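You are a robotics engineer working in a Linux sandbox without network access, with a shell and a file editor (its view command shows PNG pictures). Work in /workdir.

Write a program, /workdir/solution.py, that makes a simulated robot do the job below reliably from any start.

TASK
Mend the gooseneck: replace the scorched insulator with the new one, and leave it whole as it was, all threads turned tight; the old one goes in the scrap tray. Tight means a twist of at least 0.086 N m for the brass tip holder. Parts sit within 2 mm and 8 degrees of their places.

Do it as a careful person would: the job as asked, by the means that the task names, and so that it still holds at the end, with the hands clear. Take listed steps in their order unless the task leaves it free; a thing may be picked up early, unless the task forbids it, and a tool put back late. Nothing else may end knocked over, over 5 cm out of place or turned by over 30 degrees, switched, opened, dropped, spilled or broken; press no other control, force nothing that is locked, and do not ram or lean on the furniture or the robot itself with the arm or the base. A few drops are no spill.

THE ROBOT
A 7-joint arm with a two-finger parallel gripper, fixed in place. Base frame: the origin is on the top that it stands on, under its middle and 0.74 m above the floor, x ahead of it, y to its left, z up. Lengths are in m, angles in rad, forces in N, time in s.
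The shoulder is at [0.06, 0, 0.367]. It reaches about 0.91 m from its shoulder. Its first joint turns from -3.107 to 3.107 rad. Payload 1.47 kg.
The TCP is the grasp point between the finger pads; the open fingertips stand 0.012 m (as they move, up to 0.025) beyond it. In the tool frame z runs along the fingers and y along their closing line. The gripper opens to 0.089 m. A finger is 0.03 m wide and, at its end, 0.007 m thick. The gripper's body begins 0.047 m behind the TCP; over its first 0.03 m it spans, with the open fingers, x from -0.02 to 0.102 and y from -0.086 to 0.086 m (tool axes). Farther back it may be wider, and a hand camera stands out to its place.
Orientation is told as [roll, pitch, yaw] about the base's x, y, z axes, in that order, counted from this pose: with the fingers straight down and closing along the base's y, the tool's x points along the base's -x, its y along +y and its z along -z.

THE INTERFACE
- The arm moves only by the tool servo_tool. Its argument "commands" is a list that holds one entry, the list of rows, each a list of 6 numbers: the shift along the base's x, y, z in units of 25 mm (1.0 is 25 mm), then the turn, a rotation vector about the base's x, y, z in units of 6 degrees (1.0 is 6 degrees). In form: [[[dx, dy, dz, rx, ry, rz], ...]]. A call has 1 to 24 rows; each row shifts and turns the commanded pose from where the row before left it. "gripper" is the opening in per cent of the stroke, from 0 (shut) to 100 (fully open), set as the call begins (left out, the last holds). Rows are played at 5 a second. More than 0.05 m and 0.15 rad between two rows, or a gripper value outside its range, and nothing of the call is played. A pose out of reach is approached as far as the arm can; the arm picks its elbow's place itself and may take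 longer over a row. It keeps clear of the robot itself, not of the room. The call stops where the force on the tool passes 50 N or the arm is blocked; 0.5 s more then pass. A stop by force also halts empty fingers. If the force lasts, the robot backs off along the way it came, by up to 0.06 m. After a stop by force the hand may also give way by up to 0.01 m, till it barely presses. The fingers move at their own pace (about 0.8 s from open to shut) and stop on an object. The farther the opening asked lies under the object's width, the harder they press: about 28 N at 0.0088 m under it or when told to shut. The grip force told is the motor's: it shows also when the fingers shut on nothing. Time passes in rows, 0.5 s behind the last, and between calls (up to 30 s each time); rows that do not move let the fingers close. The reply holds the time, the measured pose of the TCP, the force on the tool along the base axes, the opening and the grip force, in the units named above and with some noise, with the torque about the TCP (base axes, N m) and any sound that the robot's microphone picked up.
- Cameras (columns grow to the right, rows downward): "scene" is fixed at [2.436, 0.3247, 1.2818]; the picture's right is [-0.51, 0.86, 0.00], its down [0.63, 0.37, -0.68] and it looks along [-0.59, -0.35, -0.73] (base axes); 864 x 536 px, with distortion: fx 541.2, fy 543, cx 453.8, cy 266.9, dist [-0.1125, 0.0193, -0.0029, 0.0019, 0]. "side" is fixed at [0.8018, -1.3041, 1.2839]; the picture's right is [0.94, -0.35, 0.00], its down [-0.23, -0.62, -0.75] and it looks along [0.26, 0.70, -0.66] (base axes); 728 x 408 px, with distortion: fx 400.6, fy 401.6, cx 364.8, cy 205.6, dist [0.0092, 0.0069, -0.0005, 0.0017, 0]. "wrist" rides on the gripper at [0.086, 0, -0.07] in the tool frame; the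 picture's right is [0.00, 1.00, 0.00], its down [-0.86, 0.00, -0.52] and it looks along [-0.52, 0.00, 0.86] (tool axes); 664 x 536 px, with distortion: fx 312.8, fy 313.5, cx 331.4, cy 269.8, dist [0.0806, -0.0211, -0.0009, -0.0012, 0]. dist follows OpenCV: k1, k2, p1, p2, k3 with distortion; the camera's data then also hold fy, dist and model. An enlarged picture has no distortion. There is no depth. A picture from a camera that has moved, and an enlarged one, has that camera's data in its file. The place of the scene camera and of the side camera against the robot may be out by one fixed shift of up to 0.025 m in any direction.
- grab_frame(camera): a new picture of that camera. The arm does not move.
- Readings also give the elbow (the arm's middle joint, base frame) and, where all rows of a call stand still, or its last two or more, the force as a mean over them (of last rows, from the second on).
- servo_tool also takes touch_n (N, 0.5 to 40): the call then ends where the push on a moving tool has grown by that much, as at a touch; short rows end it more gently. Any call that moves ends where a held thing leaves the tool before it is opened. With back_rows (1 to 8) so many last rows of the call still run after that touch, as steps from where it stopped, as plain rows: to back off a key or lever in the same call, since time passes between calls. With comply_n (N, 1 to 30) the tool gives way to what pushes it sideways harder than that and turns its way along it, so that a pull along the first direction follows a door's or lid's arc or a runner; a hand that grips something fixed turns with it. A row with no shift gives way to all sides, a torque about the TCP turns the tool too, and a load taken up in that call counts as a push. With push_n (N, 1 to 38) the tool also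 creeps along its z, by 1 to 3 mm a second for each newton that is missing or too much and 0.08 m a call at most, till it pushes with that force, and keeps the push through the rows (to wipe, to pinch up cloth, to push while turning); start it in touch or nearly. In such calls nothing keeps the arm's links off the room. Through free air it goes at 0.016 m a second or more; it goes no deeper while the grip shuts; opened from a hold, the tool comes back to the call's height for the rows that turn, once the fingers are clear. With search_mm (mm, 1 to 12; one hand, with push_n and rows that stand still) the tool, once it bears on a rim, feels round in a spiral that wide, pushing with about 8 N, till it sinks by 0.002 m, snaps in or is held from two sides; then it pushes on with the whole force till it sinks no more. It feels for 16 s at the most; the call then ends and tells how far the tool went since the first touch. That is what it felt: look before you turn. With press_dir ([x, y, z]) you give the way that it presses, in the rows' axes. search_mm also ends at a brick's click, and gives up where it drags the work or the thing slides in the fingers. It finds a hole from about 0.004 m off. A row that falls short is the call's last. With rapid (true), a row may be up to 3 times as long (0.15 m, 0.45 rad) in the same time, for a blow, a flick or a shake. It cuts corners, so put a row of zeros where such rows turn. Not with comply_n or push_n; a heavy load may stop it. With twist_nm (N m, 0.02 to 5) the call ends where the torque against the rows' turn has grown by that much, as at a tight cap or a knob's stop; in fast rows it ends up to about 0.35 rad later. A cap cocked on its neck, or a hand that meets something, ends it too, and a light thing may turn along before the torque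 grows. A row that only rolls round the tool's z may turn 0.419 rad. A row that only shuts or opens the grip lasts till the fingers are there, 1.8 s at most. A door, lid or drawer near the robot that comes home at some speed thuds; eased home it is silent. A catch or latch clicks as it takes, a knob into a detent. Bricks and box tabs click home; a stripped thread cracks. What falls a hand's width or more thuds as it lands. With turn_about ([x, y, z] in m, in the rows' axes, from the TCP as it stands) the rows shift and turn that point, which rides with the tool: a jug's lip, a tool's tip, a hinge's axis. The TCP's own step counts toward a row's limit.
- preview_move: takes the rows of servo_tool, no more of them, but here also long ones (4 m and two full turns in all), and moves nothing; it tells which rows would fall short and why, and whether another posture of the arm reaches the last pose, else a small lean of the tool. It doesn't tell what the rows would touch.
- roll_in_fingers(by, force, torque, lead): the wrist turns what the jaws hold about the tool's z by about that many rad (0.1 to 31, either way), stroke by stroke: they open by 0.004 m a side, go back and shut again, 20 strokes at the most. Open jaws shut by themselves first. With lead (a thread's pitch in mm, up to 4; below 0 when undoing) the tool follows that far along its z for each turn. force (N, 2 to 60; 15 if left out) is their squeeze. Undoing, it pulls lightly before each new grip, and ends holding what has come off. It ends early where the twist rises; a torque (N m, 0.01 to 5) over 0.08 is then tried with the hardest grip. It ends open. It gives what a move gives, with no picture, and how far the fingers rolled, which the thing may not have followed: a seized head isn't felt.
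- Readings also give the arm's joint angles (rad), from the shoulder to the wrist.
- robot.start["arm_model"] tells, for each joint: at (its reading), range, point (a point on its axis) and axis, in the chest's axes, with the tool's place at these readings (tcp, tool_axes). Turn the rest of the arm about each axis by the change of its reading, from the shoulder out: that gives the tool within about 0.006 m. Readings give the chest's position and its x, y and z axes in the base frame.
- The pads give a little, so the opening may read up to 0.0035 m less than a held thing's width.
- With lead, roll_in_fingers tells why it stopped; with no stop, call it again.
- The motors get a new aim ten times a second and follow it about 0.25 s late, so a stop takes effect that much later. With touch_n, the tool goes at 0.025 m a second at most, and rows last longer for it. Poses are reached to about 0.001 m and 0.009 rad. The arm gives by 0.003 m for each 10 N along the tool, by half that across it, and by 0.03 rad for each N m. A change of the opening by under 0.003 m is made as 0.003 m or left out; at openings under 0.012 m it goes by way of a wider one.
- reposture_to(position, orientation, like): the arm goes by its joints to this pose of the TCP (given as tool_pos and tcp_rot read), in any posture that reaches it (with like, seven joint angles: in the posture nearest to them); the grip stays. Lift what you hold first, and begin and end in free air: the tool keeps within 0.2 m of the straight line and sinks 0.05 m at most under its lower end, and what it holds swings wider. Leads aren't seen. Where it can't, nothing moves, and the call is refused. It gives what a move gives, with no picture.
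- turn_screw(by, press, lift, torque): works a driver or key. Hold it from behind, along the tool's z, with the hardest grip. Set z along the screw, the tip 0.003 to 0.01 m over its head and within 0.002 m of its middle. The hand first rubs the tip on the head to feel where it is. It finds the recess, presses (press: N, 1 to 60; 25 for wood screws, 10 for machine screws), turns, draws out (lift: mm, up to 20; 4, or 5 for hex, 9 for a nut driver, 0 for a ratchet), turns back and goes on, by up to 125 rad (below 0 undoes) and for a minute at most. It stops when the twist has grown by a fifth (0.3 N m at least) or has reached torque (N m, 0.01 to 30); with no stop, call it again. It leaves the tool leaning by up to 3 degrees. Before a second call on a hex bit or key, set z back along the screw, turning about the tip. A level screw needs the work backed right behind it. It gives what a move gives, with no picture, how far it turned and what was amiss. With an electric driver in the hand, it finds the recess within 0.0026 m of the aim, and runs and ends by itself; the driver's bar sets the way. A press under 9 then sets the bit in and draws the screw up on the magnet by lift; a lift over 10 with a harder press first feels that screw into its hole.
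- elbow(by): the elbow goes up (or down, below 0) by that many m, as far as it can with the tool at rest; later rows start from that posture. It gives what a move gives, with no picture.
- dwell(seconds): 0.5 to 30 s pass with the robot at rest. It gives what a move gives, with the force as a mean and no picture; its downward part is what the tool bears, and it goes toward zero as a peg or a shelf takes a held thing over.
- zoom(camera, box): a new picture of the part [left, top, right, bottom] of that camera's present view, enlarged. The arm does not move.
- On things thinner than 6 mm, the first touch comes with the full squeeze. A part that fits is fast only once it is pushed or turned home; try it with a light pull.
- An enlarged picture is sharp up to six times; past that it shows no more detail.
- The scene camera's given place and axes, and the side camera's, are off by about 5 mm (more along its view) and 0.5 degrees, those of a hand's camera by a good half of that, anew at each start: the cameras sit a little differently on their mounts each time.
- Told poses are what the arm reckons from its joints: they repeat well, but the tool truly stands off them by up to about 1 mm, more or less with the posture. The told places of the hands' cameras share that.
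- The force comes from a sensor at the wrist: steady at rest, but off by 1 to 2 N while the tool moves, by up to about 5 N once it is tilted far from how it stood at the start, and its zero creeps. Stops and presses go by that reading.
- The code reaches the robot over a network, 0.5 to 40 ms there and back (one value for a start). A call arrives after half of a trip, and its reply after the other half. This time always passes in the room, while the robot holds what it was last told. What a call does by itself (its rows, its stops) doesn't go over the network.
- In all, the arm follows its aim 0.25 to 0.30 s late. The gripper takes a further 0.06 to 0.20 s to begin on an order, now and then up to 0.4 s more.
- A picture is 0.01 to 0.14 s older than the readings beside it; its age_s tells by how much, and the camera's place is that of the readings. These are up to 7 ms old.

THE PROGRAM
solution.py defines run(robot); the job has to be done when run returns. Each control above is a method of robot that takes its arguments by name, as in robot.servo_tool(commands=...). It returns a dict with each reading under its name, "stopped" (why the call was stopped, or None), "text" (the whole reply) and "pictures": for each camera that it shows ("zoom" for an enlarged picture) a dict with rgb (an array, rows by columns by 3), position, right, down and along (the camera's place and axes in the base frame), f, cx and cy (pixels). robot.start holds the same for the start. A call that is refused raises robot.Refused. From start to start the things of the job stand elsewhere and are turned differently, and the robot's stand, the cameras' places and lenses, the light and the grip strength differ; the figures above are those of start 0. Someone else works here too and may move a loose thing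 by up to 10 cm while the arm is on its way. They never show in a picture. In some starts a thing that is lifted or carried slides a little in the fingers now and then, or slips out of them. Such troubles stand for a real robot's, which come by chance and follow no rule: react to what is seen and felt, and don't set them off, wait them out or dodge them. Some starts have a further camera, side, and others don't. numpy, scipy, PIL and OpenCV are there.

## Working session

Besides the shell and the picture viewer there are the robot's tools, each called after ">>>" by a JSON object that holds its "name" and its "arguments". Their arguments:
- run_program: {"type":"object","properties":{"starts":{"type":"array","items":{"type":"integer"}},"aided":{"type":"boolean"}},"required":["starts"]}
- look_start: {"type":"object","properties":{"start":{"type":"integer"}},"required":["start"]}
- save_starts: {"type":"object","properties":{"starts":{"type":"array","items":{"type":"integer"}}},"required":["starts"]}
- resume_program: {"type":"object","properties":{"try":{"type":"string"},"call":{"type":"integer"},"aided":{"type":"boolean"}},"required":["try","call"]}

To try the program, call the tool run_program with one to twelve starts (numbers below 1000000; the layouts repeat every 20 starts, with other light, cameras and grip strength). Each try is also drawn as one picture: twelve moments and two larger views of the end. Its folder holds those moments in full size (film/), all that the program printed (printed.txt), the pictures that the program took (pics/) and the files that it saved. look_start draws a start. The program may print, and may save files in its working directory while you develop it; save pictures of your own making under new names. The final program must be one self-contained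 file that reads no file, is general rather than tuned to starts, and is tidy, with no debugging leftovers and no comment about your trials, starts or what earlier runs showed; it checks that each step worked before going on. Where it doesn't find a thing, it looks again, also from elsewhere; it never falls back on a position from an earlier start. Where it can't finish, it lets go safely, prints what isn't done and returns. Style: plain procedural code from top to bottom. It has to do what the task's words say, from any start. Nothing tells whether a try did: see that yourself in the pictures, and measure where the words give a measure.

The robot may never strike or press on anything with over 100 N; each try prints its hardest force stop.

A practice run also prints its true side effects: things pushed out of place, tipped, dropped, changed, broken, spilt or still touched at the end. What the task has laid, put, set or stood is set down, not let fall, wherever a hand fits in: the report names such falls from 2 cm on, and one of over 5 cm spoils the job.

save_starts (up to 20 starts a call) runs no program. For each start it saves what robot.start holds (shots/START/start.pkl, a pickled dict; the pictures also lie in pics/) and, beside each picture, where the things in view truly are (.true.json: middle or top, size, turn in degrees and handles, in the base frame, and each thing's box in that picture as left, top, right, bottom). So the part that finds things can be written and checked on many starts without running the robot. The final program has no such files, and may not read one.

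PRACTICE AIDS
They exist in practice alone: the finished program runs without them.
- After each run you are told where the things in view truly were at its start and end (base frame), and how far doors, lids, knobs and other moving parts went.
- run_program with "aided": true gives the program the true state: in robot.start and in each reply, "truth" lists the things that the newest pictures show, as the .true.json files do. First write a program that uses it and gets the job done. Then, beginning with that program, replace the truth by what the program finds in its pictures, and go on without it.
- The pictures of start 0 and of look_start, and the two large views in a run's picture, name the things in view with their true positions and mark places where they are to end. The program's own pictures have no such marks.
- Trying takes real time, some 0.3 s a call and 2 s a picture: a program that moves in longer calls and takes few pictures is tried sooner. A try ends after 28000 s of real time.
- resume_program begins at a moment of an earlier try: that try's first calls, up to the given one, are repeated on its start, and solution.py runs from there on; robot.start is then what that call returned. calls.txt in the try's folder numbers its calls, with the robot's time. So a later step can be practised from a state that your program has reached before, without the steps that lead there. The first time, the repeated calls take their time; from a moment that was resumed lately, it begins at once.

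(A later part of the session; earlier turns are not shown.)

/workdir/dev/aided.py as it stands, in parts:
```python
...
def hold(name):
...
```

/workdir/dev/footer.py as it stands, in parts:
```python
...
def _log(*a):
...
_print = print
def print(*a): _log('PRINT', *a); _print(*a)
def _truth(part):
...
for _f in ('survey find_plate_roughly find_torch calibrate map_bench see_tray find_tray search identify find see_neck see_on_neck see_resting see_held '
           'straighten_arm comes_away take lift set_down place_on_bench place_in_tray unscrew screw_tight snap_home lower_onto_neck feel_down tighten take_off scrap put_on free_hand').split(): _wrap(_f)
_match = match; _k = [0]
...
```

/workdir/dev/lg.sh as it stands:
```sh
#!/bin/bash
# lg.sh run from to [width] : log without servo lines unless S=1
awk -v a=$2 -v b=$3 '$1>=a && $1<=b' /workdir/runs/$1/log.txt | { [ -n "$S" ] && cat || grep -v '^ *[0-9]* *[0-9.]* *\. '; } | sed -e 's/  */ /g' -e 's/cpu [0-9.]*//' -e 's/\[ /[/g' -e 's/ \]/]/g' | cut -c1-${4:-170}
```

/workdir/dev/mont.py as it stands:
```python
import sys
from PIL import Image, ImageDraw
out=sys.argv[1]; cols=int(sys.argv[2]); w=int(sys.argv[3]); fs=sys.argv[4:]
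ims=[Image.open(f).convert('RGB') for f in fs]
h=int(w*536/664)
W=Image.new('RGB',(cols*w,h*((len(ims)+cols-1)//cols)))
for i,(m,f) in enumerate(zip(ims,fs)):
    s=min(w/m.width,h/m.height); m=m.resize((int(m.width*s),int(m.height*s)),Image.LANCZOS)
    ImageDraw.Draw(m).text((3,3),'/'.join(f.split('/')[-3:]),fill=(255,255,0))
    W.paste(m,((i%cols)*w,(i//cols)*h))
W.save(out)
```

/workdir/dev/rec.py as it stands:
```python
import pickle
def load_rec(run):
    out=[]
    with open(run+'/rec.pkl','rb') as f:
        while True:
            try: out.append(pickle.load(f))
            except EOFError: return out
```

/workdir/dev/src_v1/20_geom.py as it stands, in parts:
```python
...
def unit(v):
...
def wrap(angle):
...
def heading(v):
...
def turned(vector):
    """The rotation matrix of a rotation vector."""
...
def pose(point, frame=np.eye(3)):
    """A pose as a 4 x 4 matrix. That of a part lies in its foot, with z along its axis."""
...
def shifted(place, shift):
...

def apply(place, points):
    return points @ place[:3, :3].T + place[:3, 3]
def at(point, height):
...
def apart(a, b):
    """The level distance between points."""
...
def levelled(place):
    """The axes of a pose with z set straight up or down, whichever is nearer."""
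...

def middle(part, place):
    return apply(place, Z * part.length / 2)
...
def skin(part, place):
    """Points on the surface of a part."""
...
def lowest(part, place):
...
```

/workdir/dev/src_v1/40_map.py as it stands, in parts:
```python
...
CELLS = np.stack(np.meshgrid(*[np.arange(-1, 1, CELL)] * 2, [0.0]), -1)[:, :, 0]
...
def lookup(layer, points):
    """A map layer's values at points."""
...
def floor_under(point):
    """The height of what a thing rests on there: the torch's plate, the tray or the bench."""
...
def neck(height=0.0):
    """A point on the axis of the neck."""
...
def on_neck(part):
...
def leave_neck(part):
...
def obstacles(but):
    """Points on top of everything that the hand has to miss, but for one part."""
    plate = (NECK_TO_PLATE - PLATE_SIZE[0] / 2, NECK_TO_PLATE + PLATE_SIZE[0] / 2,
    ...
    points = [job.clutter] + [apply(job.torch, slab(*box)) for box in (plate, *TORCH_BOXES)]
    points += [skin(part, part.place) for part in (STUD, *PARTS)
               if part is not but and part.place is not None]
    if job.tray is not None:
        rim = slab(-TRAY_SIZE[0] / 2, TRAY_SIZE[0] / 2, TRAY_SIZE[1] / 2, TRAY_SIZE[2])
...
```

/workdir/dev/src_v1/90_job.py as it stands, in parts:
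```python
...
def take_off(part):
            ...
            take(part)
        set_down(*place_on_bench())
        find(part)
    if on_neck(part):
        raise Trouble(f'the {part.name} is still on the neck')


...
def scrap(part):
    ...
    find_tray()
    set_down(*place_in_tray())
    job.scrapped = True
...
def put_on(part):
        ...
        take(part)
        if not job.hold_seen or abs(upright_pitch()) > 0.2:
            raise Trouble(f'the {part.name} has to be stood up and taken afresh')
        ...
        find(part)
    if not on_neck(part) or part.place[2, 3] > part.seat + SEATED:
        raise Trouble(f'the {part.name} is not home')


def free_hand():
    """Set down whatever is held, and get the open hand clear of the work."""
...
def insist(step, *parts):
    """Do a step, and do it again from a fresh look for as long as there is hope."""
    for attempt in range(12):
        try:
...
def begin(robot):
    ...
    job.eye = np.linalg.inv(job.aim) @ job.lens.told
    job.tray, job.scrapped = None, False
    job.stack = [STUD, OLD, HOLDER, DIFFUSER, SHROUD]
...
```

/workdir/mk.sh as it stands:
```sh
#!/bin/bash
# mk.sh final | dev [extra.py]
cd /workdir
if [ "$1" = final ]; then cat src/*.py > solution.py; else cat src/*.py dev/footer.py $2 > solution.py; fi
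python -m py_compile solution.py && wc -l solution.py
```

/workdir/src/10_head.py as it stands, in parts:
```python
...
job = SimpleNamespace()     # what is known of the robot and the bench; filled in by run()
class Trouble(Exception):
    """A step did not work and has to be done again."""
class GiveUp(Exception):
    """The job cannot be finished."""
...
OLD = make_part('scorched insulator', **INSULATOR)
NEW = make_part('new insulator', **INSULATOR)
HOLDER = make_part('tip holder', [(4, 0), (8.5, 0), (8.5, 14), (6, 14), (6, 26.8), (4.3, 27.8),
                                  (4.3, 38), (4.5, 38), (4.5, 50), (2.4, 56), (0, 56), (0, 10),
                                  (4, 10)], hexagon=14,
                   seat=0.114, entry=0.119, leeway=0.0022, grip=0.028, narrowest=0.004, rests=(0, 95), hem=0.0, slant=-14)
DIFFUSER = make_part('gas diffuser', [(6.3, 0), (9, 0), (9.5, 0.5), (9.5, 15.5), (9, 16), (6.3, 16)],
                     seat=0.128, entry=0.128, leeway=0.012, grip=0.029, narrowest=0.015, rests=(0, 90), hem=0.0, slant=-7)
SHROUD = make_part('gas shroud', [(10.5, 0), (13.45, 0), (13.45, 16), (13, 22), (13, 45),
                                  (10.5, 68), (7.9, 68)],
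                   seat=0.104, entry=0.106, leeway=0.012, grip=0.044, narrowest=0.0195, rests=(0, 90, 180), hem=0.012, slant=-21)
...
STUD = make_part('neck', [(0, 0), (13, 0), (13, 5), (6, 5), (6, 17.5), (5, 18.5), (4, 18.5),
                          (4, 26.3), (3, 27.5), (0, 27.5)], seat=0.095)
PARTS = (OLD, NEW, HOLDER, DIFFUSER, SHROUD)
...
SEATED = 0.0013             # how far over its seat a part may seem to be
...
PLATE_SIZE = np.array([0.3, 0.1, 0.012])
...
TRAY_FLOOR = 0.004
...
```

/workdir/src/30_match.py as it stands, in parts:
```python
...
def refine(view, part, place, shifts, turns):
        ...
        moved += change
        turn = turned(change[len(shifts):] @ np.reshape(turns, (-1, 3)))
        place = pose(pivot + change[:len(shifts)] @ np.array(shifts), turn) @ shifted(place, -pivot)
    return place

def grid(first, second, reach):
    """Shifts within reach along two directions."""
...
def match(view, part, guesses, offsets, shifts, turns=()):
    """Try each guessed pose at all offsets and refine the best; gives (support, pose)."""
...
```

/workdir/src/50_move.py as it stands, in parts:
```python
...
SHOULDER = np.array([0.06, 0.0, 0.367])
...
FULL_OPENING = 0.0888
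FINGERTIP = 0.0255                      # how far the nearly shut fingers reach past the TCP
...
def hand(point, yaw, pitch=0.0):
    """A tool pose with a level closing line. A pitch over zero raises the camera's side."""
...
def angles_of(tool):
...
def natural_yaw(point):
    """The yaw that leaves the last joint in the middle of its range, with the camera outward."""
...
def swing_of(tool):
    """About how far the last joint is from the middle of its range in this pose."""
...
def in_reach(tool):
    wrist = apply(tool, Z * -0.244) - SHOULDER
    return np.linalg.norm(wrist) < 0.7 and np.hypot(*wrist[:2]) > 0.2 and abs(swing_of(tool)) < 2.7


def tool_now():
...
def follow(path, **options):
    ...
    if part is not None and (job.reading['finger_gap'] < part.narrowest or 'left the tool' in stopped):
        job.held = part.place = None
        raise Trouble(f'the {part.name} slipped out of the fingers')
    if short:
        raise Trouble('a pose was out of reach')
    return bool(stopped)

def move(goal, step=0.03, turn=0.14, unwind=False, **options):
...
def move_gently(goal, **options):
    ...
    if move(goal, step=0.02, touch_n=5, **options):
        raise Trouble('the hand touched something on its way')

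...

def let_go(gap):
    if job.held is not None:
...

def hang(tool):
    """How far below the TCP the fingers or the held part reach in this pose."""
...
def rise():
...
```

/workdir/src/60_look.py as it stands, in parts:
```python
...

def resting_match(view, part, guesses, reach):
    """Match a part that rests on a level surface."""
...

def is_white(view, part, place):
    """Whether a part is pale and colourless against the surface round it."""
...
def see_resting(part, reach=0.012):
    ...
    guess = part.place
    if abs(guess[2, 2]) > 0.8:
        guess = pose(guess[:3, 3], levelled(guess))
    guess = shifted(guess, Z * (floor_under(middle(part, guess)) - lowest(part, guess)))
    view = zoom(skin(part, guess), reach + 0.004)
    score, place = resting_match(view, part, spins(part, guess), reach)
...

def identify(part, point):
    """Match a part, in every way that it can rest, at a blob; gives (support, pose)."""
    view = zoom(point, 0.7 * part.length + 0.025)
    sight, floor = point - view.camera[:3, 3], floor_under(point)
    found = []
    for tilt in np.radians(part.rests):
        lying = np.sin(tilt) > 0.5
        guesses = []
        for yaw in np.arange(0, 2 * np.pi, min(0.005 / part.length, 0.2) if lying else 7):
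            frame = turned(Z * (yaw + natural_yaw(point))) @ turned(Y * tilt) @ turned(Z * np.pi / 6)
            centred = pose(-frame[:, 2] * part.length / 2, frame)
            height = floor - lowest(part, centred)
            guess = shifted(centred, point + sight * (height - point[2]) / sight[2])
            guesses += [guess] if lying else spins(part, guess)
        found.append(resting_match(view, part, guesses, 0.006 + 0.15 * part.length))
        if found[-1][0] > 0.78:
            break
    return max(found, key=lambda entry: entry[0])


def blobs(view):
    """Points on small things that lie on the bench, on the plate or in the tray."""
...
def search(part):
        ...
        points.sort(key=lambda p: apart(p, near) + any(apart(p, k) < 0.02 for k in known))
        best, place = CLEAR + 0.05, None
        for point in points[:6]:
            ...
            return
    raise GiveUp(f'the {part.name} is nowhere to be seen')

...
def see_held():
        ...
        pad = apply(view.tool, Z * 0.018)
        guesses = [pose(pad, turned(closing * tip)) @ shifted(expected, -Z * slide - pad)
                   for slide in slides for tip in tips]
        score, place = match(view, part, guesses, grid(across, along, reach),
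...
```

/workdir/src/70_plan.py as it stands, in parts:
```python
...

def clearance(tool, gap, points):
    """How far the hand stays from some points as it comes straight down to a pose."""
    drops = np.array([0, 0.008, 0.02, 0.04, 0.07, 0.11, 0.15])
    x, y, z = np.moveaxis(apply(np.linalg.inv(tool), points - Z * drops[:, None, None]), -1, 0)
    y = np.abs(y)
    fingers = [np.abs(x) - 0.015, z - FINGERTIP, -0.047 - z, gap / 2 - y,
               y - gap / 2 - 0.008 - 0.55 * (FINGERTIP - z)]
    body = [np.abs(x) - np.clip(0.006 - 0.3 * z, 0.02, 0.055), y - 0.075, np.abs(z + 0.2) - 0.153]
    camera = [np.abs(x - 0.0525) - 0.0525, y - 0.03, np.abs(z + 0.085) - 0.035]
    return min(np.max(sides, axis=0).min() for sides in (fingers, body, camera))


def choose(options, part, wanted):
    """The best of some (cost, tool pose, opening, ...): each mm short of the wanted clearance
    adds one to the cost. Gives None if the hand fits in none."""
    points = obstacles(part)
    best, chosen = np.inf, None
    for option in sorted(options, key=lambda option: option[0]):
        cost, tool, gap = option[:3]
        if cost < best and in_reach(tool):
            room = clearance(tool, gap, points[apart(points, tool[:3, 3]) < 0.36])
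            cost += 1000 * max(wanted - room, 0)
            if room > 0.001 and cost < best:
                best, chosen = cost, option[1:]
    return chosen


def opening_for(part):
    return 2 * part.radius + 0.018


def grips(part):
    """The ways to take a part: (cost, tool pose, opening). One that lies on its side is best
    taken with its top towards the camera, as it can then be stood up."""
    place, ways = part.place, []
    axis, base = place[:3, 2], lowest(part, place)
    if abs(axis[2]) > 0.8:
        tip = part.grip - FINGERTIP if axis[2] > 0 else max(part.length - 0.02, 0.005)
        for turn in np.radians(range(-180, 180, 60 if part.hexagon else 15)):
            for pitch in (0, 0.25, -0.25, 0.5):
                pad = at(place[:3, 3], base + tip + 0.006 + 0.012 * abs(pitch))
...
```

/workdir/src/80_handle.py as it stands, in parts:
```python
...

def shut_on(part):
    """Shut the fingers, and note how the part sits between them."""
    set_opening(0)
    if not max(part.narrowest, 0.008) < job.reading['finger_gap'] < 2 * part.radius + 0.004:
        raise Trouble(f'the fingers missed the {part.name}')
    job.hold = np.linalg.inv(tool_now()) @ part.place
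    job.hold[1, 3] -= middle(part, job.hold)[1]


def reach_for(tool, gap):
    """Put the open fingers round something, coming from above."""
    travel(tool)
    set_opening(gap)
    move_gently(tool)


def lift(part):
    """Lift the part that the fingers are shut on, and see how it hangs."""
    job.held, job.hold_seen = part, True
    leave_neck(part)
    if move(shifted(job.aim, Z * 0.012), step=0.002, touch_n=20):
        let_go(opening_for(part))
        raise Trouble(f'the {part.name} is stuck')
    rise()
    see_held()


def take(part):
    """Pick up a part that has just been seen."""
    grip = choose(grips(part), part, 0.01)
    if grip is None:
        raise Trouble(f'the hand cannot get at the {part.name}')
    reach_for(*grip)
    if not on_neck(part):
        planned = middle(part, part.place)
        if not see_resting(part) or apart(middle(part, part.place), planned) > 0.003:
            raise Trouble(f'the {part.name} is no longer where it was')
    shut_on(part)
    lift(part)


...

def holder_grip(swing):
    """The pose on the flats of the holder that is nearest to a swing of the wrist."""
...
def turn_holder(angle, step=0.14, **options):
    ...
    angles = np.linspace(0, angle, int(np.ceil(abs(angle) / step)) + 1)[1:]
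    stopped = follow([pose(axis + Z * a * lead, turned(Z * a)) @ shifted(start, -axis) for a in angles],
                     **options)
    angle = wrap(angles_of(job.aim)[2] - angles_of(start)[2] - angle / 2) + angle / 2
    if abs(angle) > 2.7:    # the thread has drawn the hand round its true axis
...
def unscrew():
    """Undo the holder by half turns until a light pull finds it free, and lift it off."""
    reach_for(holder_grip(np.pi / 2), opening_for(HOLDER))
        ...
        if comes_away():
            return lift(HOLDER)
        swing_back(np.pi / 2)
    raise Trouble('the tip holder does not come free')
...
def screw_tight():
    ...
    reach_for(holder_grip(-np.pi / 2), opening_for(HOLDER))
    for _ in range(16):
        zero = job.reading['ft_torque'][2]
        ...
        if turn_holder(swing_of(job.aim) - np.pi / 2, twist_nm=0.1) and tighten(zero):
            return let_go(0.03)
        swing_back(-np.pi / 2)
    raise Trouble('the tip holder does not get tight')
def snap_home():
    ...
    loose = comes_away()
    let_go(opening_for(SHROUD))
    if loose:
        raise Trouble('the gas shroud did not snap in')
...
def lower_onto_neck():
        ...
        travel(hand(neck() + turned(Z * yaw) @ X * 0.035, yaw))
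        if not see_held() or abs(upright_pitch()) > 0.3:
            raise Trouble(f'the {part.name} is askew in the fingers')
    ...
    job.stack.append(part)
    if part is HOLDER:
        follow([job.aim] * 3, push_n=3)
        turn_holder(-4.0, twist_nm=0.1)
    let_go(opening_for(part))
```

```bash
cd /workdir && python - <<'E'
import sys; sys.path.insert(0,'dev')
from rec import load_rec
import numpy as np
R=load_rec('runs/028_start605')
n=0
for i,r in enumerate(R):
    if 'out of reach' in r[2].get('text',''):
        print(i,r[2]['tool_pos'],r[2]['tcp_rot'],np.round(r[2]['joint angles'],2)); 
        if n==0: print(r[2]['text'][:900])
        n+=1
        if n>2: break
for run in ('028_start403','028_start504'):
    R=load_rec('runs/'+run)
    for i,r in enumerate(R):
        if 'tcp_rot' in r[2] and r[2]['tcp_rot'][1]>0.6 and r[2]['tool_pos'][2]<0.06 and r[0]=='servo_tool': print(run,i,r[2]['tool_pos'],r[2]['tcp_rot'],np.round(r[2]['joint angles'],2),r[2]['ft_force'])
E
for s in 403 504; do n=$(grep INJECT runs/028_start$s/log.txt | awk '{print $1}'); dev/lg.sh 028_start$s $n $((n+85)) 210 | awk '/= search|PRINT|END|= see_rest|MOVED|= place_on/' | head -24; done
```

```text
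350 [0.2738, 0.4123, 0.0394] [0.001, 1.222, -2.044] [ 2.09  1.7  -0.71  2.38  0.44 -1.48  1.14]
t: 696.7
tool_pos: [0.2738, 0.4123, 0.0394]
tcp_rot: [0.001, 1.222, -2.044]
ft_force: [0.9, -0.6, -1.3]
ft_torque: [0.2, -0.02, 0.14]
finger_gap: 0.0187
gripper_force: 28.0
joint angles: [2.087, 1.705, -0.709, 2.381, 0.436, -1.48, 1.14]
elbow: [-0.051, 0.265, 0.2879]
out of reach, approached as far as the arm can: row 9 (row 9: the arm would meet the robot's body; short by 0.005 m and 0.0 rad)
joints allow a turn about the tool's z of: [0.0, 0.0]
chest position: [0.0002, 0.0001, 0.367]
chest axes: [[1.0, 0.0, 0.0], [0.0, 1.0, 0.0], [0.0, 0.0, 1.0]]
357 [0.2743, 0.4133, 0.041] [0.0, 1.215, -2.047] [ 1.94  1.58 -0.63  2.37  0.37 -1.54  0.95]
364 [0.2739, 0.4141, 0.046] [-0.002, 1.218, -2.054] [ 1.91  1.54 -0.61  2.38  0.36 -1.55  0.91]
028_start403 179 [0.3305, 0.3667, 0.0346] [-0.019, 1.218, -2.223] [ 2.    1.77 -0.71  2.4   0.48 -1.46  1.23] [0.8, -0.3, -0.7]
028_start403 180 [0.3302, 0.3669, 0.0232] [-0.017, 1.217, -2.222] [ 1.92  1.73 -0.66  2.35  0.48 -1.49  1.12] [1.3, -0.4, 0.7]
028_start403 181 [0.3301, 0.3669, 0.023] [-0.016, 1.215, -2.22] [ 1.92  1.73 -0.66  2.35  0.47 -1.49  1.12] [0.9, -0.5, -0.8]
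028_start403 202 [0.3339, 0.3709, 0.0388] [0.0, 1.222, -2.208] [ 1.97  1.73 -0.71  2.39  0.46 -1.46  1.18] [1.0, -0.7, -1.1]
028_start403 203 [0.3339, 0.3711, 0.0267] [-0.002, 1.222, -2.208] [ 1.94  1.74 -0.68  2.35  0.48 -1.47  1.14] [1.0, -0.6, -0.1]
028_start403 204 [0.3339, 0.3711, 0.0267] [-0.002, 1.222, -2.208] [ 1.94  1.74 -0.68  2.35  0.48 -1.47  1.14] [1.2, -0.7, -0.5]
028_start504 323 [0.3135, 0.3725, 0.0475] [-0.007, 1.197, -2.175] [ 1.55  1.4  -0.44  2.41  0.25 -1.65  0.63] [0.9, 0.5, -0.9]
028_start504 324 [0.3134, 0.3728, 0.0369] [-0.005, 1.199, -2.175] [ 1.54  1.43 -0.43  2.37  0.26 -1.65  0.62] [0.9, 0.0, 0.3]
028_start504 325 [0.3134, 0.3728, 0.0369] [-0.005, 1.199, -2.175] [ 1.54  1.43 -0.43  2.37  0.26 -1.65  0.62] [1.0, 0.1, -0.2]
 155 266.5 PRINT Trying again: the new insulator slipped out of the fingers.
 166 278.7 = search None at <[0.3792 0.4607 0.014] z[-0. -0. -1.] x25> ERR [0.2 0.7 0.] tilt 180 yaw -3.0 
 170 290.8 = see_resting True at <[0.3795 0.4608 0.014] z[0. 0. -1.] x25> ERR [0.5 0.8 0.] tilt 180 yaw -3.0 
 174 296.6 PRINT Trying again: the new insulator has to be stood up and taken afresh.
 175 296.6 = place_on_bench (<[0.3302 0.3673 0.0228] z[0.56 0.76 -0.34] x54>, 0.045, [0.344 0.386 0.]) 
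 181 314.4 MOVED new insulator [0.344, 0.384, 0.016] -> [0.342, 0.381, 0.011] tilt 108
 188 327.0 = see_resting True at <[0.3389 0.3769 0.0146] z[0.55 0.76 -0.34] x-25> ERR [0.8 1.2 1.1] tilt 108 yaw -36.0 
 192 336.8 = see_resting True at <[0.3381 0.3762 0.013] z[0.56 0.76 -0.31] x-27> ERR [0. 0.5 -0.2] tilt 108 yaw -36.0 
 196 343.2 PRINT Trying again: the new insulator has to be stood up and taken afresh.
 197 343.2 = place_on_bench (<[0.3334 0.3715 0.0277] z[0.56 0.76 -0.34] x54>, 0.045, [0.344 0.386 0.]) 
 204 358.9 MOVED new insulator [0.345, 0.384, 0.012] -> [0.345, 0.385, 0.007] tilt 0
 211 371.6 = see_resting True at <[0.3445 0.3854 0.] z[0. 0. 1.] x-63> ERR [-0.5 0.4 0.] tilt 0 yaw -34.0 
 215 381.9 = see_resting True at <[0.3446 0.3857 0.] z[0. 0. 1.] x-63> ERR [-0.4 0.7 0.] tilt 0 yaw -34.0 
 232 410.0 = see_resting True at <[0.0707 0.6186 -0.] z[0. 0. 1.] x29> ERR [-1.3 0.6 -0.] tilt 0 yaw -1.0 
 236 420.2 = see_resting True at <[0.0716 0.6184 0.] z[0. 0. 1.] x29> ERR [-0.4 0.4 0.] tilt 0 yaw -1.0 
 261 472.0 PRINT Trying again: the gas shroud slipped out of the fingers.
 272 483.5 = search None at <[0.1667 0.5689 0.0139] z[-0.12 -0.99 0.] x-7> ERR [0.6 1.2 0.] tilt 90 yaw 173.0 
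 276 496.9 = see_resting True at <[0.167 0.5682 0.0121] z[-0.12 -0.99 0.01] x-8> ERR [1. 0.4 -1.4] tilt 90 yaw 173.0 
 280 504.0 PRINT Trying again: the gas shroud has to be stood up and taken afresh.
 281 504.0 = place_on_bench (<[0.288 0.3816 0.0298] z[0.01 -0.01 -1.] x-31>, 0.045, [0.281 0.386 0.]) 
 291 533.7 = see_resting True at <[0.3097 0.3699 0.0131] z[-0.85 0.52 -0.] x-121> ERR [0.7 0.7 0.] tilt 90 yaw 59.0 
 295 545.8 = see_resting True at <[0.3098 0.3691 0.0126] z[-0.85 0.53 -0.05] x-117> ERR [1. 0. -2.] tilt 90 yaw 59.0 
 299 552.5 PRINT Trying again: the gas shroud has to be stood up and taken afresh.
 300 552.5 = place_on_bench (<[0.3138 0.3929 0.0302] z[0.2 0.31 -0.93] x57>, 0.045, [0.323 0.407 0.]) 
 309 573.9 = see_resting True at <[0.3048 0.3785 0.0124] z[0.54 0.84 0.] x147> ERR [0.3 1. -0.4] tilt 90 yaw -33.0 
 313 584.0 = see_resting True at <[0.3045 0.3776 0.0122] z[0.55 0.84 0.01] x146> ERR [0. 0.1 -0.6] tilt 90 yaw -33.0 
 317 591.1 PRINT Trying again: the gas shroud has to be stood up and taken afresh.
 318 591.1 = place_on_bench (<[0.3137 0.3723 0.037] z[0.52 0.77 -0.36] x56>, 0.045, [0.323 0.386 0.]) 
 330 617.0 = see_resting True at <[0.323 0.386 0.] z[0. 0. 1.] x85> ERR [1. -0. 0.] tilt 0 yaw 11.0 
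 336 634.2 = see_resting True at <[0.3232 0.3851 0.] z[0. 0. 1.] x85> ERR [1.2 -0.9 0.] tilt 0 yaw 11.0 
```

```bash
cd /workdir/runs/028_start605/dbg && python /workdir/dev/mont.py /workdir/pics/m.png 4 400 $(ls 0249_* | tail -1) $(ls 0253_* | tail -1) $(ls 0257_* | tail -1) $(ls 0275_* | tail -1) $(ls 0349_* | tail -1) $(ls 0232_* 0233_* 0234_* 2>/dev/null| tail -1) $(ls ../../028_start706/dbg/0188_* | tail -1) $(ls ../../028_start706/dbg/0194_* | tail -1) $(ls ../../028_start807/dbg/0046_* | sed -n 3p) $(ls ../../028_start807/dbg/0311_* | tail -1) $(ls ../../028_start807/dbg/0316_* | tail -1) $(ls ../../028_start403/dbg/0188_* | tail -1)
```

```text
(no output)
```

View /workdir/pics/m.png

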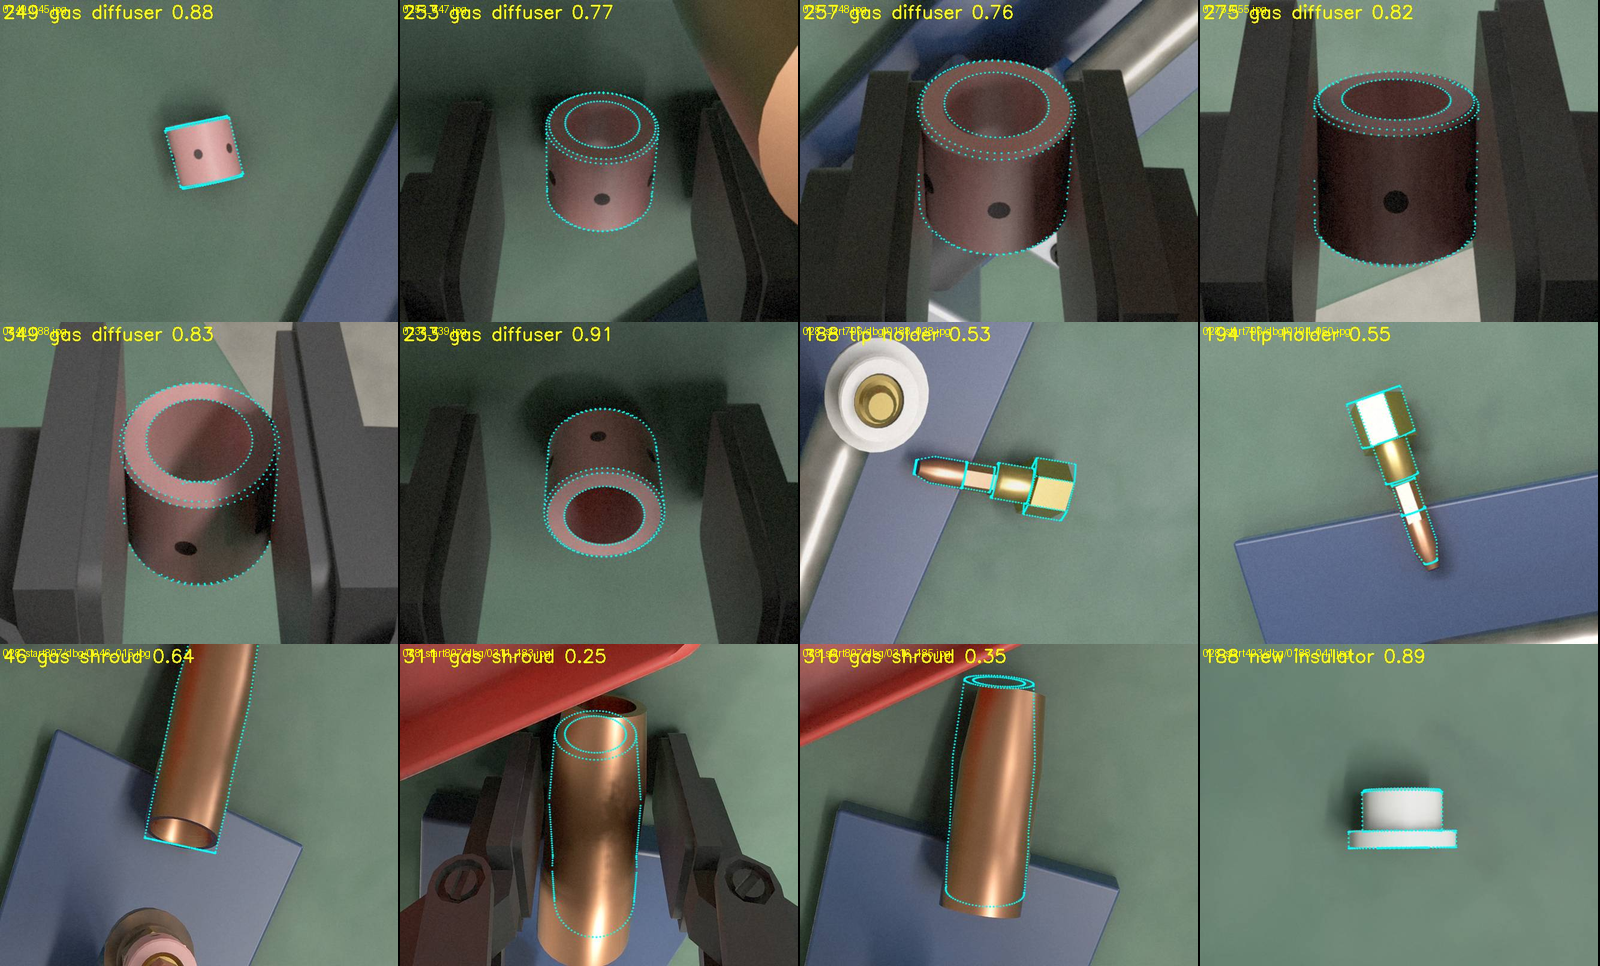

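```bash
cd /workdir && cp -r src dev/src_v2 && python - <<'E'
def sub(f,a,b):
    s=open('src/'+f).read(); assert s.count(a)==1,(f,a,s.count(a)); open('src/'+f,'w').write(s.replace(a,b))
def between(f,a,b,new):
    s=open('src/'+f).read(); i=s.index(a); j=s.index(b,i) if b else len(s); open('src/'+f,'w').write(s[:i]+new+s[j:])

sub('20_geom.py','''def apply(place, points):''','''def swung(place, pivot, vector):
    """A pose turned about a point by a rotation vector."""
    return pose(pivot, turned(vector)) @ shifted(place, -pivot)


def apply(place, points):''')
sub('20_geom.py','''def middle(part, place):''','''def is_lying(place):
    return abs(place[2, 2]) < 0.8


def middle(part, place):''')
sub('30_match.py','''        turn = turned(change[len(shifts):] @ np.reshape(turns, (-1, 3)))
        place = pose(pivot + change[:len(shifts)] @ np.array(shifts), turn) @ shifted(place, -pivot)
''','''        place = swung(place, pivot, change[len(shifts):] @ np.reshape(turns, (-1, 3)))
        place = shifted(place, change[:len(shifts)] @ np.array(shifts))
''')

between('60_look.py','def resting_match','def is_white','''def rested(view, part, place, floor):
    """A pose slid along the line of sight until the part rests on a floor of that height."""
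    sight = middle(part, place) - view.camera[:3, 3]
    return shifted(place, sight * (floor - lowest(part, place)) / sight[2])


def resting_match(view, part, guesses, reach):
    """Match a part that stands or lies on the bench, the plate or the tray, or leans on an edge."""
    shifts, lying = [X * 0.01, Y * 0.01], is_lying(guesses[0])
    turns = [Z * 0.2] if lying or part.hexagon else []
    score, place = match(view, part, guesses, grid(X, Y, reach), shifts, turns)
    pivot, guesses = middle(part, place), [place]
    floors = {floor_under(point) for point in pivot + 1.4 * (skin(part, place)[::4] - pivot)}
    if score > 0.25 and (lying or len(floors) > 1):
        if lying:
            side = unit(np.cross(Z, place[:3, 2]))
            guesses = [swung(guess, pivot, side * tip)
                       for guess in spins(part, place)[::2] for tip in np.arange(-4, 5) * 0.09]
            shifts, turns = shifts + [Z * 0.002], [Z * 0.1, side * 0.1] + spin_freedom(part, place)
        guesses = [rested(view, part, guess, floor) for guess in guesses for floor in floors]
        score, place = match(view, part, guesses, grid(X, Y, 0.005), shifts, turns)
    if part in (OLD, NEW) and is_white(view, part, place) != (part is NEW):
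        score = 0.0
    return score, place


''')
sub('60_look.py','''    if abs(guess[2, 2]) > 0.8:
        guess = pose(guess[:3, 3], levelled(guess))
    guess = shifted(guess, Z * (floor_under(middle(part, guess)) - lowest(part, guess)))
''','''    if not is_lying(guess):
        guess = pose(guess[:3, 3], levelled(guess))
        guess = shifted(guess, Z * (floor_under(guess[:3, 3]) - lowest(part, guess)))
''')
between('60_look.py','def identify','def blobs','''def identify(part, point):
    """Match a part, in every way that it can rest, near a point; gives (support, pose)."""
    view = zoom(point, 0.7 * part.length + 0.025)
    found = []
    for tilt in np.radians(part.rests):
        lying = np.sin(tilt) > 0.5
        guesses = []
        for yaw in np.arange(0, 2 * np.pi, min(0.005 / part.length, 0.2)) if lying else [0]:
            frame = turned(Z * (yaw + natural_yaw(point))) @ turned(Y * tilt) @ turned(Z * np.pi / 6)
            guess = pose(point - frame[:, 2] * part.length / 2, frame)
            guess = rested(view, part, guess, floor_under(point))
            guesses += [guess] if lying else spins(part, guess)
        found.append(resting_match(view, part, guesses, 0.006 + 0.2 * part.length))
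        if found[-1][0] > 0.78:
            break
    return max(found, key=lambda entry: entry[0])


''')
between('60_look.py','        best, place = CLEAR + 0.05, None','    raise GiveUp(f\'the {part.name} is nowhere','''        best, place = 0.4, None
        for point in points[:6]:
            score, found = identify(part, point)
            taken = any(np.linalg.norm(middle(part, found) - k) < 0.01 for k in known)
            if score > best and not (taken and score < 0.78):
                best, place = score, found
            if best > 0.65:
                break
        if place is not None and best < 0.78:
            hover(middle(part, place), swing)
            best, place = identify(part, middle(part, place))
        if best > CLEAR:
            part.place = place
            return
''')
sub('60_look.py','''        guesses = [pose(pad, turned(closing * tip)) @ shifted(expected, -Z * slide - pad)
''','''        guesses = [swung(shifted(expected, -Z * slide), pad, closing * tip)
''')

# moving
sub('50_move.py','''    return np.linalg.norm(wrist) < 0.7 and np.hypot(*wrist[:2]) > 0.2 and abs(swing_of(tool)) < 2.7
''','''    nearest = 0.32 if wrist[2] < -0.17 else 0.2     # a low wrist has to keep off the robot's base
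    return np.linalg.norm(wrist) < 0.7 and np.hypot(*wrist[:2]) > nearest and abs(swing_of(tool)) < 2.7
''')
sub('50_move.py','''    if short:
        raise Trouble''','''    if short:
        job.shunned.append(path[-1])
        raise Trouble''')
sub('50_move.py','''        raise Trouble('the hand touched something on its way')''','''        job.shunned.append(goal)
        raise Trouble('the hand touched something on its way')''')
between('50_move.py','def let_go','def hang','''def release_gap():
    return np.clip(job.reading['finger_gap'] + 0.018, 0.03, FULL_OPENING)


def let_go():
    if job.held is not None:
        job.held.place = tool_now() @ job.hold
        job.held = None
    set_opening(release_gap())


''')

between('70_plan.py','def clearance',None,'''def clearance(tool, gap, points):
    """How far the hand stays from some points as it comes straight down to a pose."""
    if not in_reach(tool):
        return 0.0
    points = points[apart(points, tool[:3, 3]) < 0.46]
    drops = np.array([0, 0.008, 0.02, 0.04, 0.07, 0.11, 0.15])
    x, y, z = np.moveaxis(apply(np.linalg.inv(tool), points - Z * drops[:, None, None]), -1, 0)
    y = np.abs(y)
    fingers = [np.abs(x) - 0.015, z - FINGERTIP, -0.047 - z,
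               y - gap / 2 - 0.008 - 0.55 * (FINGERTIP - z)]
    body = [np.abs(x) - np.clip(0.006 - 0.3 * z, 0.02, 0.055), y - 0.075, np.abs(z + 0.25) - 0.203]
    camera = [np.abs(x - 0.0525) - 0.0525, y - 0.03, np.abs(z + 0.085) - 0.035]
    return min(np.max(sides, axis=0).min(initial=1.0) for sides in (fingers, body, camera))


def choose(options, part, wanted):
    """The best (tool pose, opening) of some (cost, tool pose, opening), or None. Each mm short
    of the wanted clearance adds one to the cost, and each failure of a like pose adds ten."""
    points = obstacles(part)
    best, chosen = np.inf, None
    for cost, tool, gap in sorted(options, key=lambda option: option[0]):
        if cost < best:
            room = clearance(tool, gap, points)
            cost += 1000 * max(wanted - room, 0)
            cost += 10 * sum(apart(tool[:3, 3], failed[:3, 3]) < 0.06
                             and np.linalg.norm((tool - failed)[:3, :3]) < 0.3 for failed in job.shunned)
            if room > 0.001 and cost < best:
                best, chosen = cost, (tool, gap)
    return chosen


def opening_for(part):
    return 2 * part.radius + 0.018


def grip_at(point, floor, yaw, pitch=0.0):
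    """The tool pose with the fingertips at a point, as low as they get over a floor."""
    return hand(at(point, floor + 0.0012 + 0.015 * abs(pitch)), yaw, pitch) @ pose(-Z * FINGERTIP)


def righting_grip(part, place):
    """The grip on a lying part, with its top towards the camera, in which it can be stood up."""
    return grip_at(apply(place, Z * (part.hem + 0.015)), lowest(part, place),
                   heading(-place[:3, 2]), np.radians(part.slant))


def standing_grips(part):
    """The ways to take a part that stands on its foot or on its head: (cost, tool pose, opening)."""
    place = part.place
    height = part.grip - FINGERTIP if place[2, 2] > 0 else max(part.length - 0.02, 0.005)
    height += lowest(part, place) + 0.006
    for turn, pitch, aside in product(np.radians(range(-180, 180, 60 if part.hexagon else 15)),
                                      (0, 0.25, -0.25, 0.5), (0, 0.008, -0.008)):
        yaw = heading(place[:3, 0]) + turn
        pad = at(place[:3, 3] + turned(Z * yaw) @ X * aside, height + 0.012 * abs(pitch))
        yield (0.5 * abs(turn) + 20 * abs(pitch) + 800 * abs(aside),
               hand(pad, yaw, pitch) @ pose(Z * (0.006 - FINGERTIP)), opening_for(part))


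def lying_grips(part):
    """The ways to take a part that lies on its side, by its sides or by its ends."""
    place, axis = part.place, part.place[:3, 2]
    base = lowest(part, place)
    yield 0, righting_grip(part, place), opening_for(part)
    for along, floor, turn, pitch in product(np.linspace(0.006, part.length, 6), (base, PLATE_SIZE[2]),
                                             (0, np.pi), (0, 0.35, -0.35)):
        point = apply(place, Z * along)
        if base <= floor < point[2] - 0.004:
            yield (8 + 3 * abs(pitch) + 100 * abs(along - part.hem - 0.015),
                   grip_at(point, floor, heading(axis) + turn, pitch), opening_for(part))
    if abs(axis[2]) < 0.15:
        for turn, aside in product((np.pi / 2, -np.pi / 2), (0, 0.008, -0.008)):
            point = middle(part, place) + np.cross(Z, axis) * aside
            yield 16 + 300 * abs(aside), grip_at(point, base, heading(axis) + turn), part.length + 0.018


def grip_for(part):
    """The best way to take a part: (tool pose, opening)."""
    ways = lying_grips(part) if is_lying(part.place) else standing_grips(part)
    chosen = choose([(cost + 0.5 * abs(swing_of(tool)) + 300 * less, tool, gap - less)
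                     for cost, tool, gap in ways for less in (0, 0.011)], part, 0.01)
    if chosen is None:
        raise Trouble(f'the hand cannot get at the {part.name}')
    return chosen


def askew():
    """How far the held part is from hanging upright along the fingers."""
    return np.arccos(np.clip(-job.hold[2, 2], -1, 1))


def upright_pitch():
    """The pitch of the hand at which the held part stands upright."""
    return np.arctan2(job.hold[0, 2], -job.hold[2, 2])


def holding_at(spot, yaw, pitch):
    """The tool pose that sets the held part down on a spot."""
    tool = hand(np.zeros(3), yaw, pitch)
    place = tool @ job.hold
    fingers = -FINGERTIP * np.cos(pitch) - 0.015 * abs(np.sin(pitch))
    return shifted(tool, spot - at(middle(job.held, place), min(lowest(job.held, place), fingers)))


def place_on_bench():
    """The tool pose in which to set the held part down: upright if the hand can lean so far,
    else on its side, where it can be taken again to be stood up."""
    part = job.held
    pitches = wrap(upright_pitch() + np.array([0, np.pi / 2, -np.pi / 2]))
    miss = np.abs(pitches - np.clip(pitches, *PITCH_RANGE))
    by_its_ends = abs(job.hold[1, 2]) > 0.7
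    stands = not by_its_ends and miss[0] < 0.6 * np.arctan2(part.radius, part.length / 2)
    pitch = pitches[0] if stands else 0.0 if by_its_ends else pitches[1 + miss[1:].argmin()]
    pitch = np.clip(pitch, *PITCH_RANGE)
    near = (apart(CELLS, neck()) < 0.35) & (job.room > 0.03) & (job.inland > 0.06)
    points, options = obstacles(part), []
    others = [other.place[:3, 3] for other in PARTS if other is not part and other.place is not None]
    for spot in CELLS[::7, ::7][near[::7, ::7]]:
        if apart(points, spot).min() < 0.03 or apart(np.array(others + [neck()]), spot).min() < 0.085:
            continue
        cramped = max(0.15 - lookup(job.inland, spot), 0) + max(0.45 - apart(spot, SHOULDER), 0)
        for swing in (0, 0.8, -0.8, 1.6, -1.6)[:5 if pitch < 0.6 else 3]:
            tool = holding_at(spot, natural_yaw(spot) - swing, pitch)
            cost = 40 * apart(spot, neck()) + 60 * cramped + abs(swing) * (1 + 4 * abs(pitch))
            if not stands:
                room = clearance(righting_grip(part, tool @ job.hold), opening_for(part), points)
                cost += 1000 * max(0.025 - room, 0)
            options.append((cost, tool, release_gap()))
    chosen = choose(options, part, 0.02)
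    if chosen is None:
        raise GiveUp(f'there is no room on the bench for the {part.name}')
    return chosen[0]


def place_in_tray():
    """The tool pose in which to set the held part down in the scrap tray."""
    options = []
    for x, y, swing, pitch in product((-0.02, -0.01, 0, 0.01, 0.02), (-0.01, 0, 0.01),
                                      np.radians(range(-90, 91, 15)), (0, 0.25, 0.5)):
        spot = apply(job.tray, np.array([x, y, TRAY_FLOOR]))
        options.append((100 * np.hypot(x, y) + abs(swing) + 8 * pitch,
                        holding_at(spot, natural_yaw(spot) - swing, pitch), release_gap()))
    chosen = choose(options, job.held, 0.012)
    if chosen is None:
        raise GiveUp('the hand cannot get into the scrap tray')
    return chosen[0]
''')
sub('40_map.py','''    points += [skin(part, part.place) for part in (STUD, *PARTS)
               if part is not but and part.place is not None]
''','''    points += [skin(part, part.place) for part in (STUD, *PARTS)
               if part is not but and part.place is not None and not (on_neck(but) and on_neck(part))]
''')
sub('40_map.py','''"""Points on top of everything that the hand has to miss, but for one part."""''','''"""Points on top of everything that the hand has to miss when it handles a part."""''')

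between('80_handle.py','def shut_on','def holder_grip','''def shut_on(part):
    """Shut the fingers, and note how the part sits between them."""
    set_opening(0)
    job.hold = np.linalg.inv(tool_now()) @ part.place
    job.hold[1, 3] -= middle(part, job.hold)[1]
    width = np.ptp(skin(part, job.hold)[:, 1])
    if not max(part.narrowest, 0.008) < job.reading['finger_gap'] < width + 0.004:
        raise Trouble(f'the fingers missed the {part.name}')


def reach_for(tool, gap):
    """Put the open fingers round something, coming from above."""
    travel(tool)
    set_opening(gap)
    move_gently(tool)


def close_in(part):
    """Put the open fingers round a loose part, looking at it just over it and once there.
    Gives whether it is where the grip was planned for."""
    tool, gap = grip_for(part)
    planned = middle(part, part.place)
    travel(tool)
    set_opening(gap)
    for height in (np.ptp(skin(part, part.place)[:, 2]) + 0.012, 0):
        move_gently(shifted(tool, Z * height))
        if not see_resting(part):
            raise Trouble(f'the {part.name} is no longer where it was')
        if np.linalg.norm(middle(part, part.place) - planned) > 0.0035:
            return False
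    return True


def lift(part):
    """Lift the part that the fingers are shut on, and see how it hangs."""
    job.held, job.hold_seen = part, True
    if move(shifted(job.aim, Z * 0.012), step=0.002, touch_n=20):
        let_go()
        raise Trouble(f'the {part.name} is stuck')
    leave_neck(part)
    rise()
    see_held()


def take(part):
    """Pick up a part that has just been seen."""
    if part is HOLDER and on_neck(part):
        unscrew()
    else:
        if on_neck(part):
            reach_for(*grip_for(part))
        elif not any(close_in(part) for _ in range(3)):
            raise Trouble(f'the {part.name} does not keep still')
        shut_on(part)
    lift(part)


def set_down(tool):
    """Carry the held part to its pose, lower it until it touches and let it go."""
    part, axis = job.held, job.hold[:3, 2]
    spot = middle(part, tool @ job.hold)
    spot[2] = floor_under(spot)
    _, pitch, yaw = angles_of(tool)
    travel(tool)
    see_held()
    if np.linalg.norm(job.hold[:3, 2] - axis) > 0.15:
        raise Trouble(f'the {part.name} has turned in the fingers')
    tool = holding_at(spot, yaw, pitch)
    early = move(shifted(tool, Z * 0.012), step=0.02, touch_n=5)
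    if early and see_held() and lowest(part, tool_now() @ job.hold) > spot[2] + 0.006:
        job.shunned.append(tool)
        raise Trouble(f'something is in the way of the {part.name}')
    if not early:
        move(shifted(tool, Z * -0.006), step=0.0015, touch_n=3)
    let_go()
    rise()


''')
sub('80_handle.py','''    stopped = follow([pose(axis + Z * a * lead, turned(Z * a)) @ shifted(start, -axis) for a in angles],
                     **options)
''','''    stopped = follow([shifted(swung(start, axis, Z * a), Z * a * lead) for a in angles], **options)
''')
sub('80_handle.py','until a light pull finds it free, and lift it off."""','until a light pull finds it free."""')
sub('80_handle.py','            return lift(HOLDER)\n','            return\n')
sub('80_handle.py','''            return let_go(0.03)
''','''            let_go()
            return
''')
sub('80_handle.py','    let_go(opening_for(SHROUD))\n','    let_go()\n')
sub('80_handle.py','    let_go(opening_for(part))\n','    let_go()\n')
sub('80_handle.py','abs(upright_pitch()) > 0.3','askew() > 0.3')

sub('90_job.py','''        if part is HOLDER:
            unscrew()
        else:
            take(part)
        set_down(*place_on_bench())
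        find(part)
''','''        take(part)
        set_down(place_on_bench())
        find(part)
''')
sub('90_job.py','set_down(*place_in_tray())','set_down(place_in_tray())')
sub('90_job.py','abs(upright_pitch()) > 0.2','askew() > 0.2')
sub('90_job.py','''    if not on_neck(part) or part.place[2, 3] > part.seat + SEATED:
        raise Trouble(f'the {part.name} is not home')
''','''    if not on_neck(part):
        raise Trouble(f'the {part.name} has not stayed on the neck')
    if part.place[2, 3] > part.seat + SEATED:
        take(part)
        raise Trouble(f'the {part.name} does not go home, and has been taken off again')
''')
sub('90_job.py','''        set_down(*place_on_bench())
    else:
        set_opening(min(max(job.reading['finger_gap'] + 0.012, 0.03), 0.05))
        rise()
''','''        set_down(place_on_bench())
    elif job.reading['gripper_force'] > 1:
        let_go()
    rise()
''')
sub('90_job.py','job.tray, job.scrapped = None, False','job.tray, job.scrapped, job.shunned = None, False, []')
sub('90_job.py','range(12)','range(16)')
s=open('dev/footer.py').read().replace("'straighten_arm comes_away","'close_in grip_for straighten_arm comes_away"); open('dev/footer.py','w').write(s)
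E
python - <<'E'
import sys; sys.path.insert(0,'/workdir/dev')
from rec import load_rec
import collections
R=load_rec('/workdir/runs/027_start13')
c=collections.Counter((round(r[2]['finger_gap'],2), round(r[2]['gripper_force'])) for r in R if 'gripper_force' in r[2]); print(sorted(c.items()))
E
./mk.sh dev dev/drop.py
```

```text
[((0.0, 21), 1), ((0.0, 22), 1), ((0.02, 27), 1), ((0.02, 28), 97), ((0.02, 29), 1), ((0.03, 0), 48), ((0.03, 27), 1), ((0.03, 28), 16), ((0.04, 0), 60), ((0.05, 0), 14), ((0.09, 0), 15)]
1579 solution.py
```

```bash
cd /workdir && python - <<'E'
def sub(f,a,b):
    s=open('src/'+f).read(); assert s.count(a)==1,(f,a,s.count(a)); open('src/'+f,'w').write(s.replace(a,b))
sub('50_move.py','''        job.held = part.place = None
''','''        leave_neck(part)
        job.held = part.place = None
''')
E
cat > dev/drop2.py <<'E'

import re as _re
_S = int(_re.findall(r'start(\d+)', _os.getcwd())[-1]); _rng = np.random.default_rng(_S)
def _drop(part):
    insist(lambda: (find(part), take(part)))
    a = _rng.uniform(0, 6.28); d = _rng.uniform(0.012, 0.03) if _rng.random() < 0.6 else _rng.uniform(0.05, 0.1)
    p = neck() + np.array([np.cos(a), np.sin(a), 0]) * d
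    move(hand(at(p, job.aim[2, 3] if apart(job.aim[:3, 3], neck()) < 0.02 else 0.22), angles_of(job.aim)[2], _rng.uniform(-0.3, 0.3)))
    _log('INJECT DROP', part.name, d)
    job.robot.servo_tool(commands=[[[0] * 6]], gripper=45)
    try: set_opening(0)
    except Trouble: pass
    free_hand()
_said = []
def print(*a): _log('PRINT', *a); _said.append(a[0])
def _try(step, part):
    _said.clear(); t = _t[0]; n = _n[0]
    try: insist(step, part); ok = 'ok'
    except GiveUp as e: ok = f'FAIL {e}'
    tr = _truth(part) or {}
    _print(part.name[:9], n, ok, len(_said), 'retries', int(_t[0] - t), 's', '' if ok == 'ok' else (tr.get('centre'), tr.get('tilt')))
    _log('RESULT', part.name, ok)
    return ok == 'ok'
def _test(robot):
    begin(robot); insist(survey); insist(search, NEW)
    for part, n in ((SHROUD, 2), (DIFFUSER, 2), (HOLDER, 2), (OLD, 1), (NEW, 2)):
        ok = True
        for k in range(n):
            _drop(part)
            ok = _try(scrap if part is OLD else put_on, part)
            if not ok: insist(free_hand); break
        if ok and part not in (OLD, NEW): insist(take_off, part)
E
./mk.sh dev dev/drop2.py
```

```text
1591 solution.py
```

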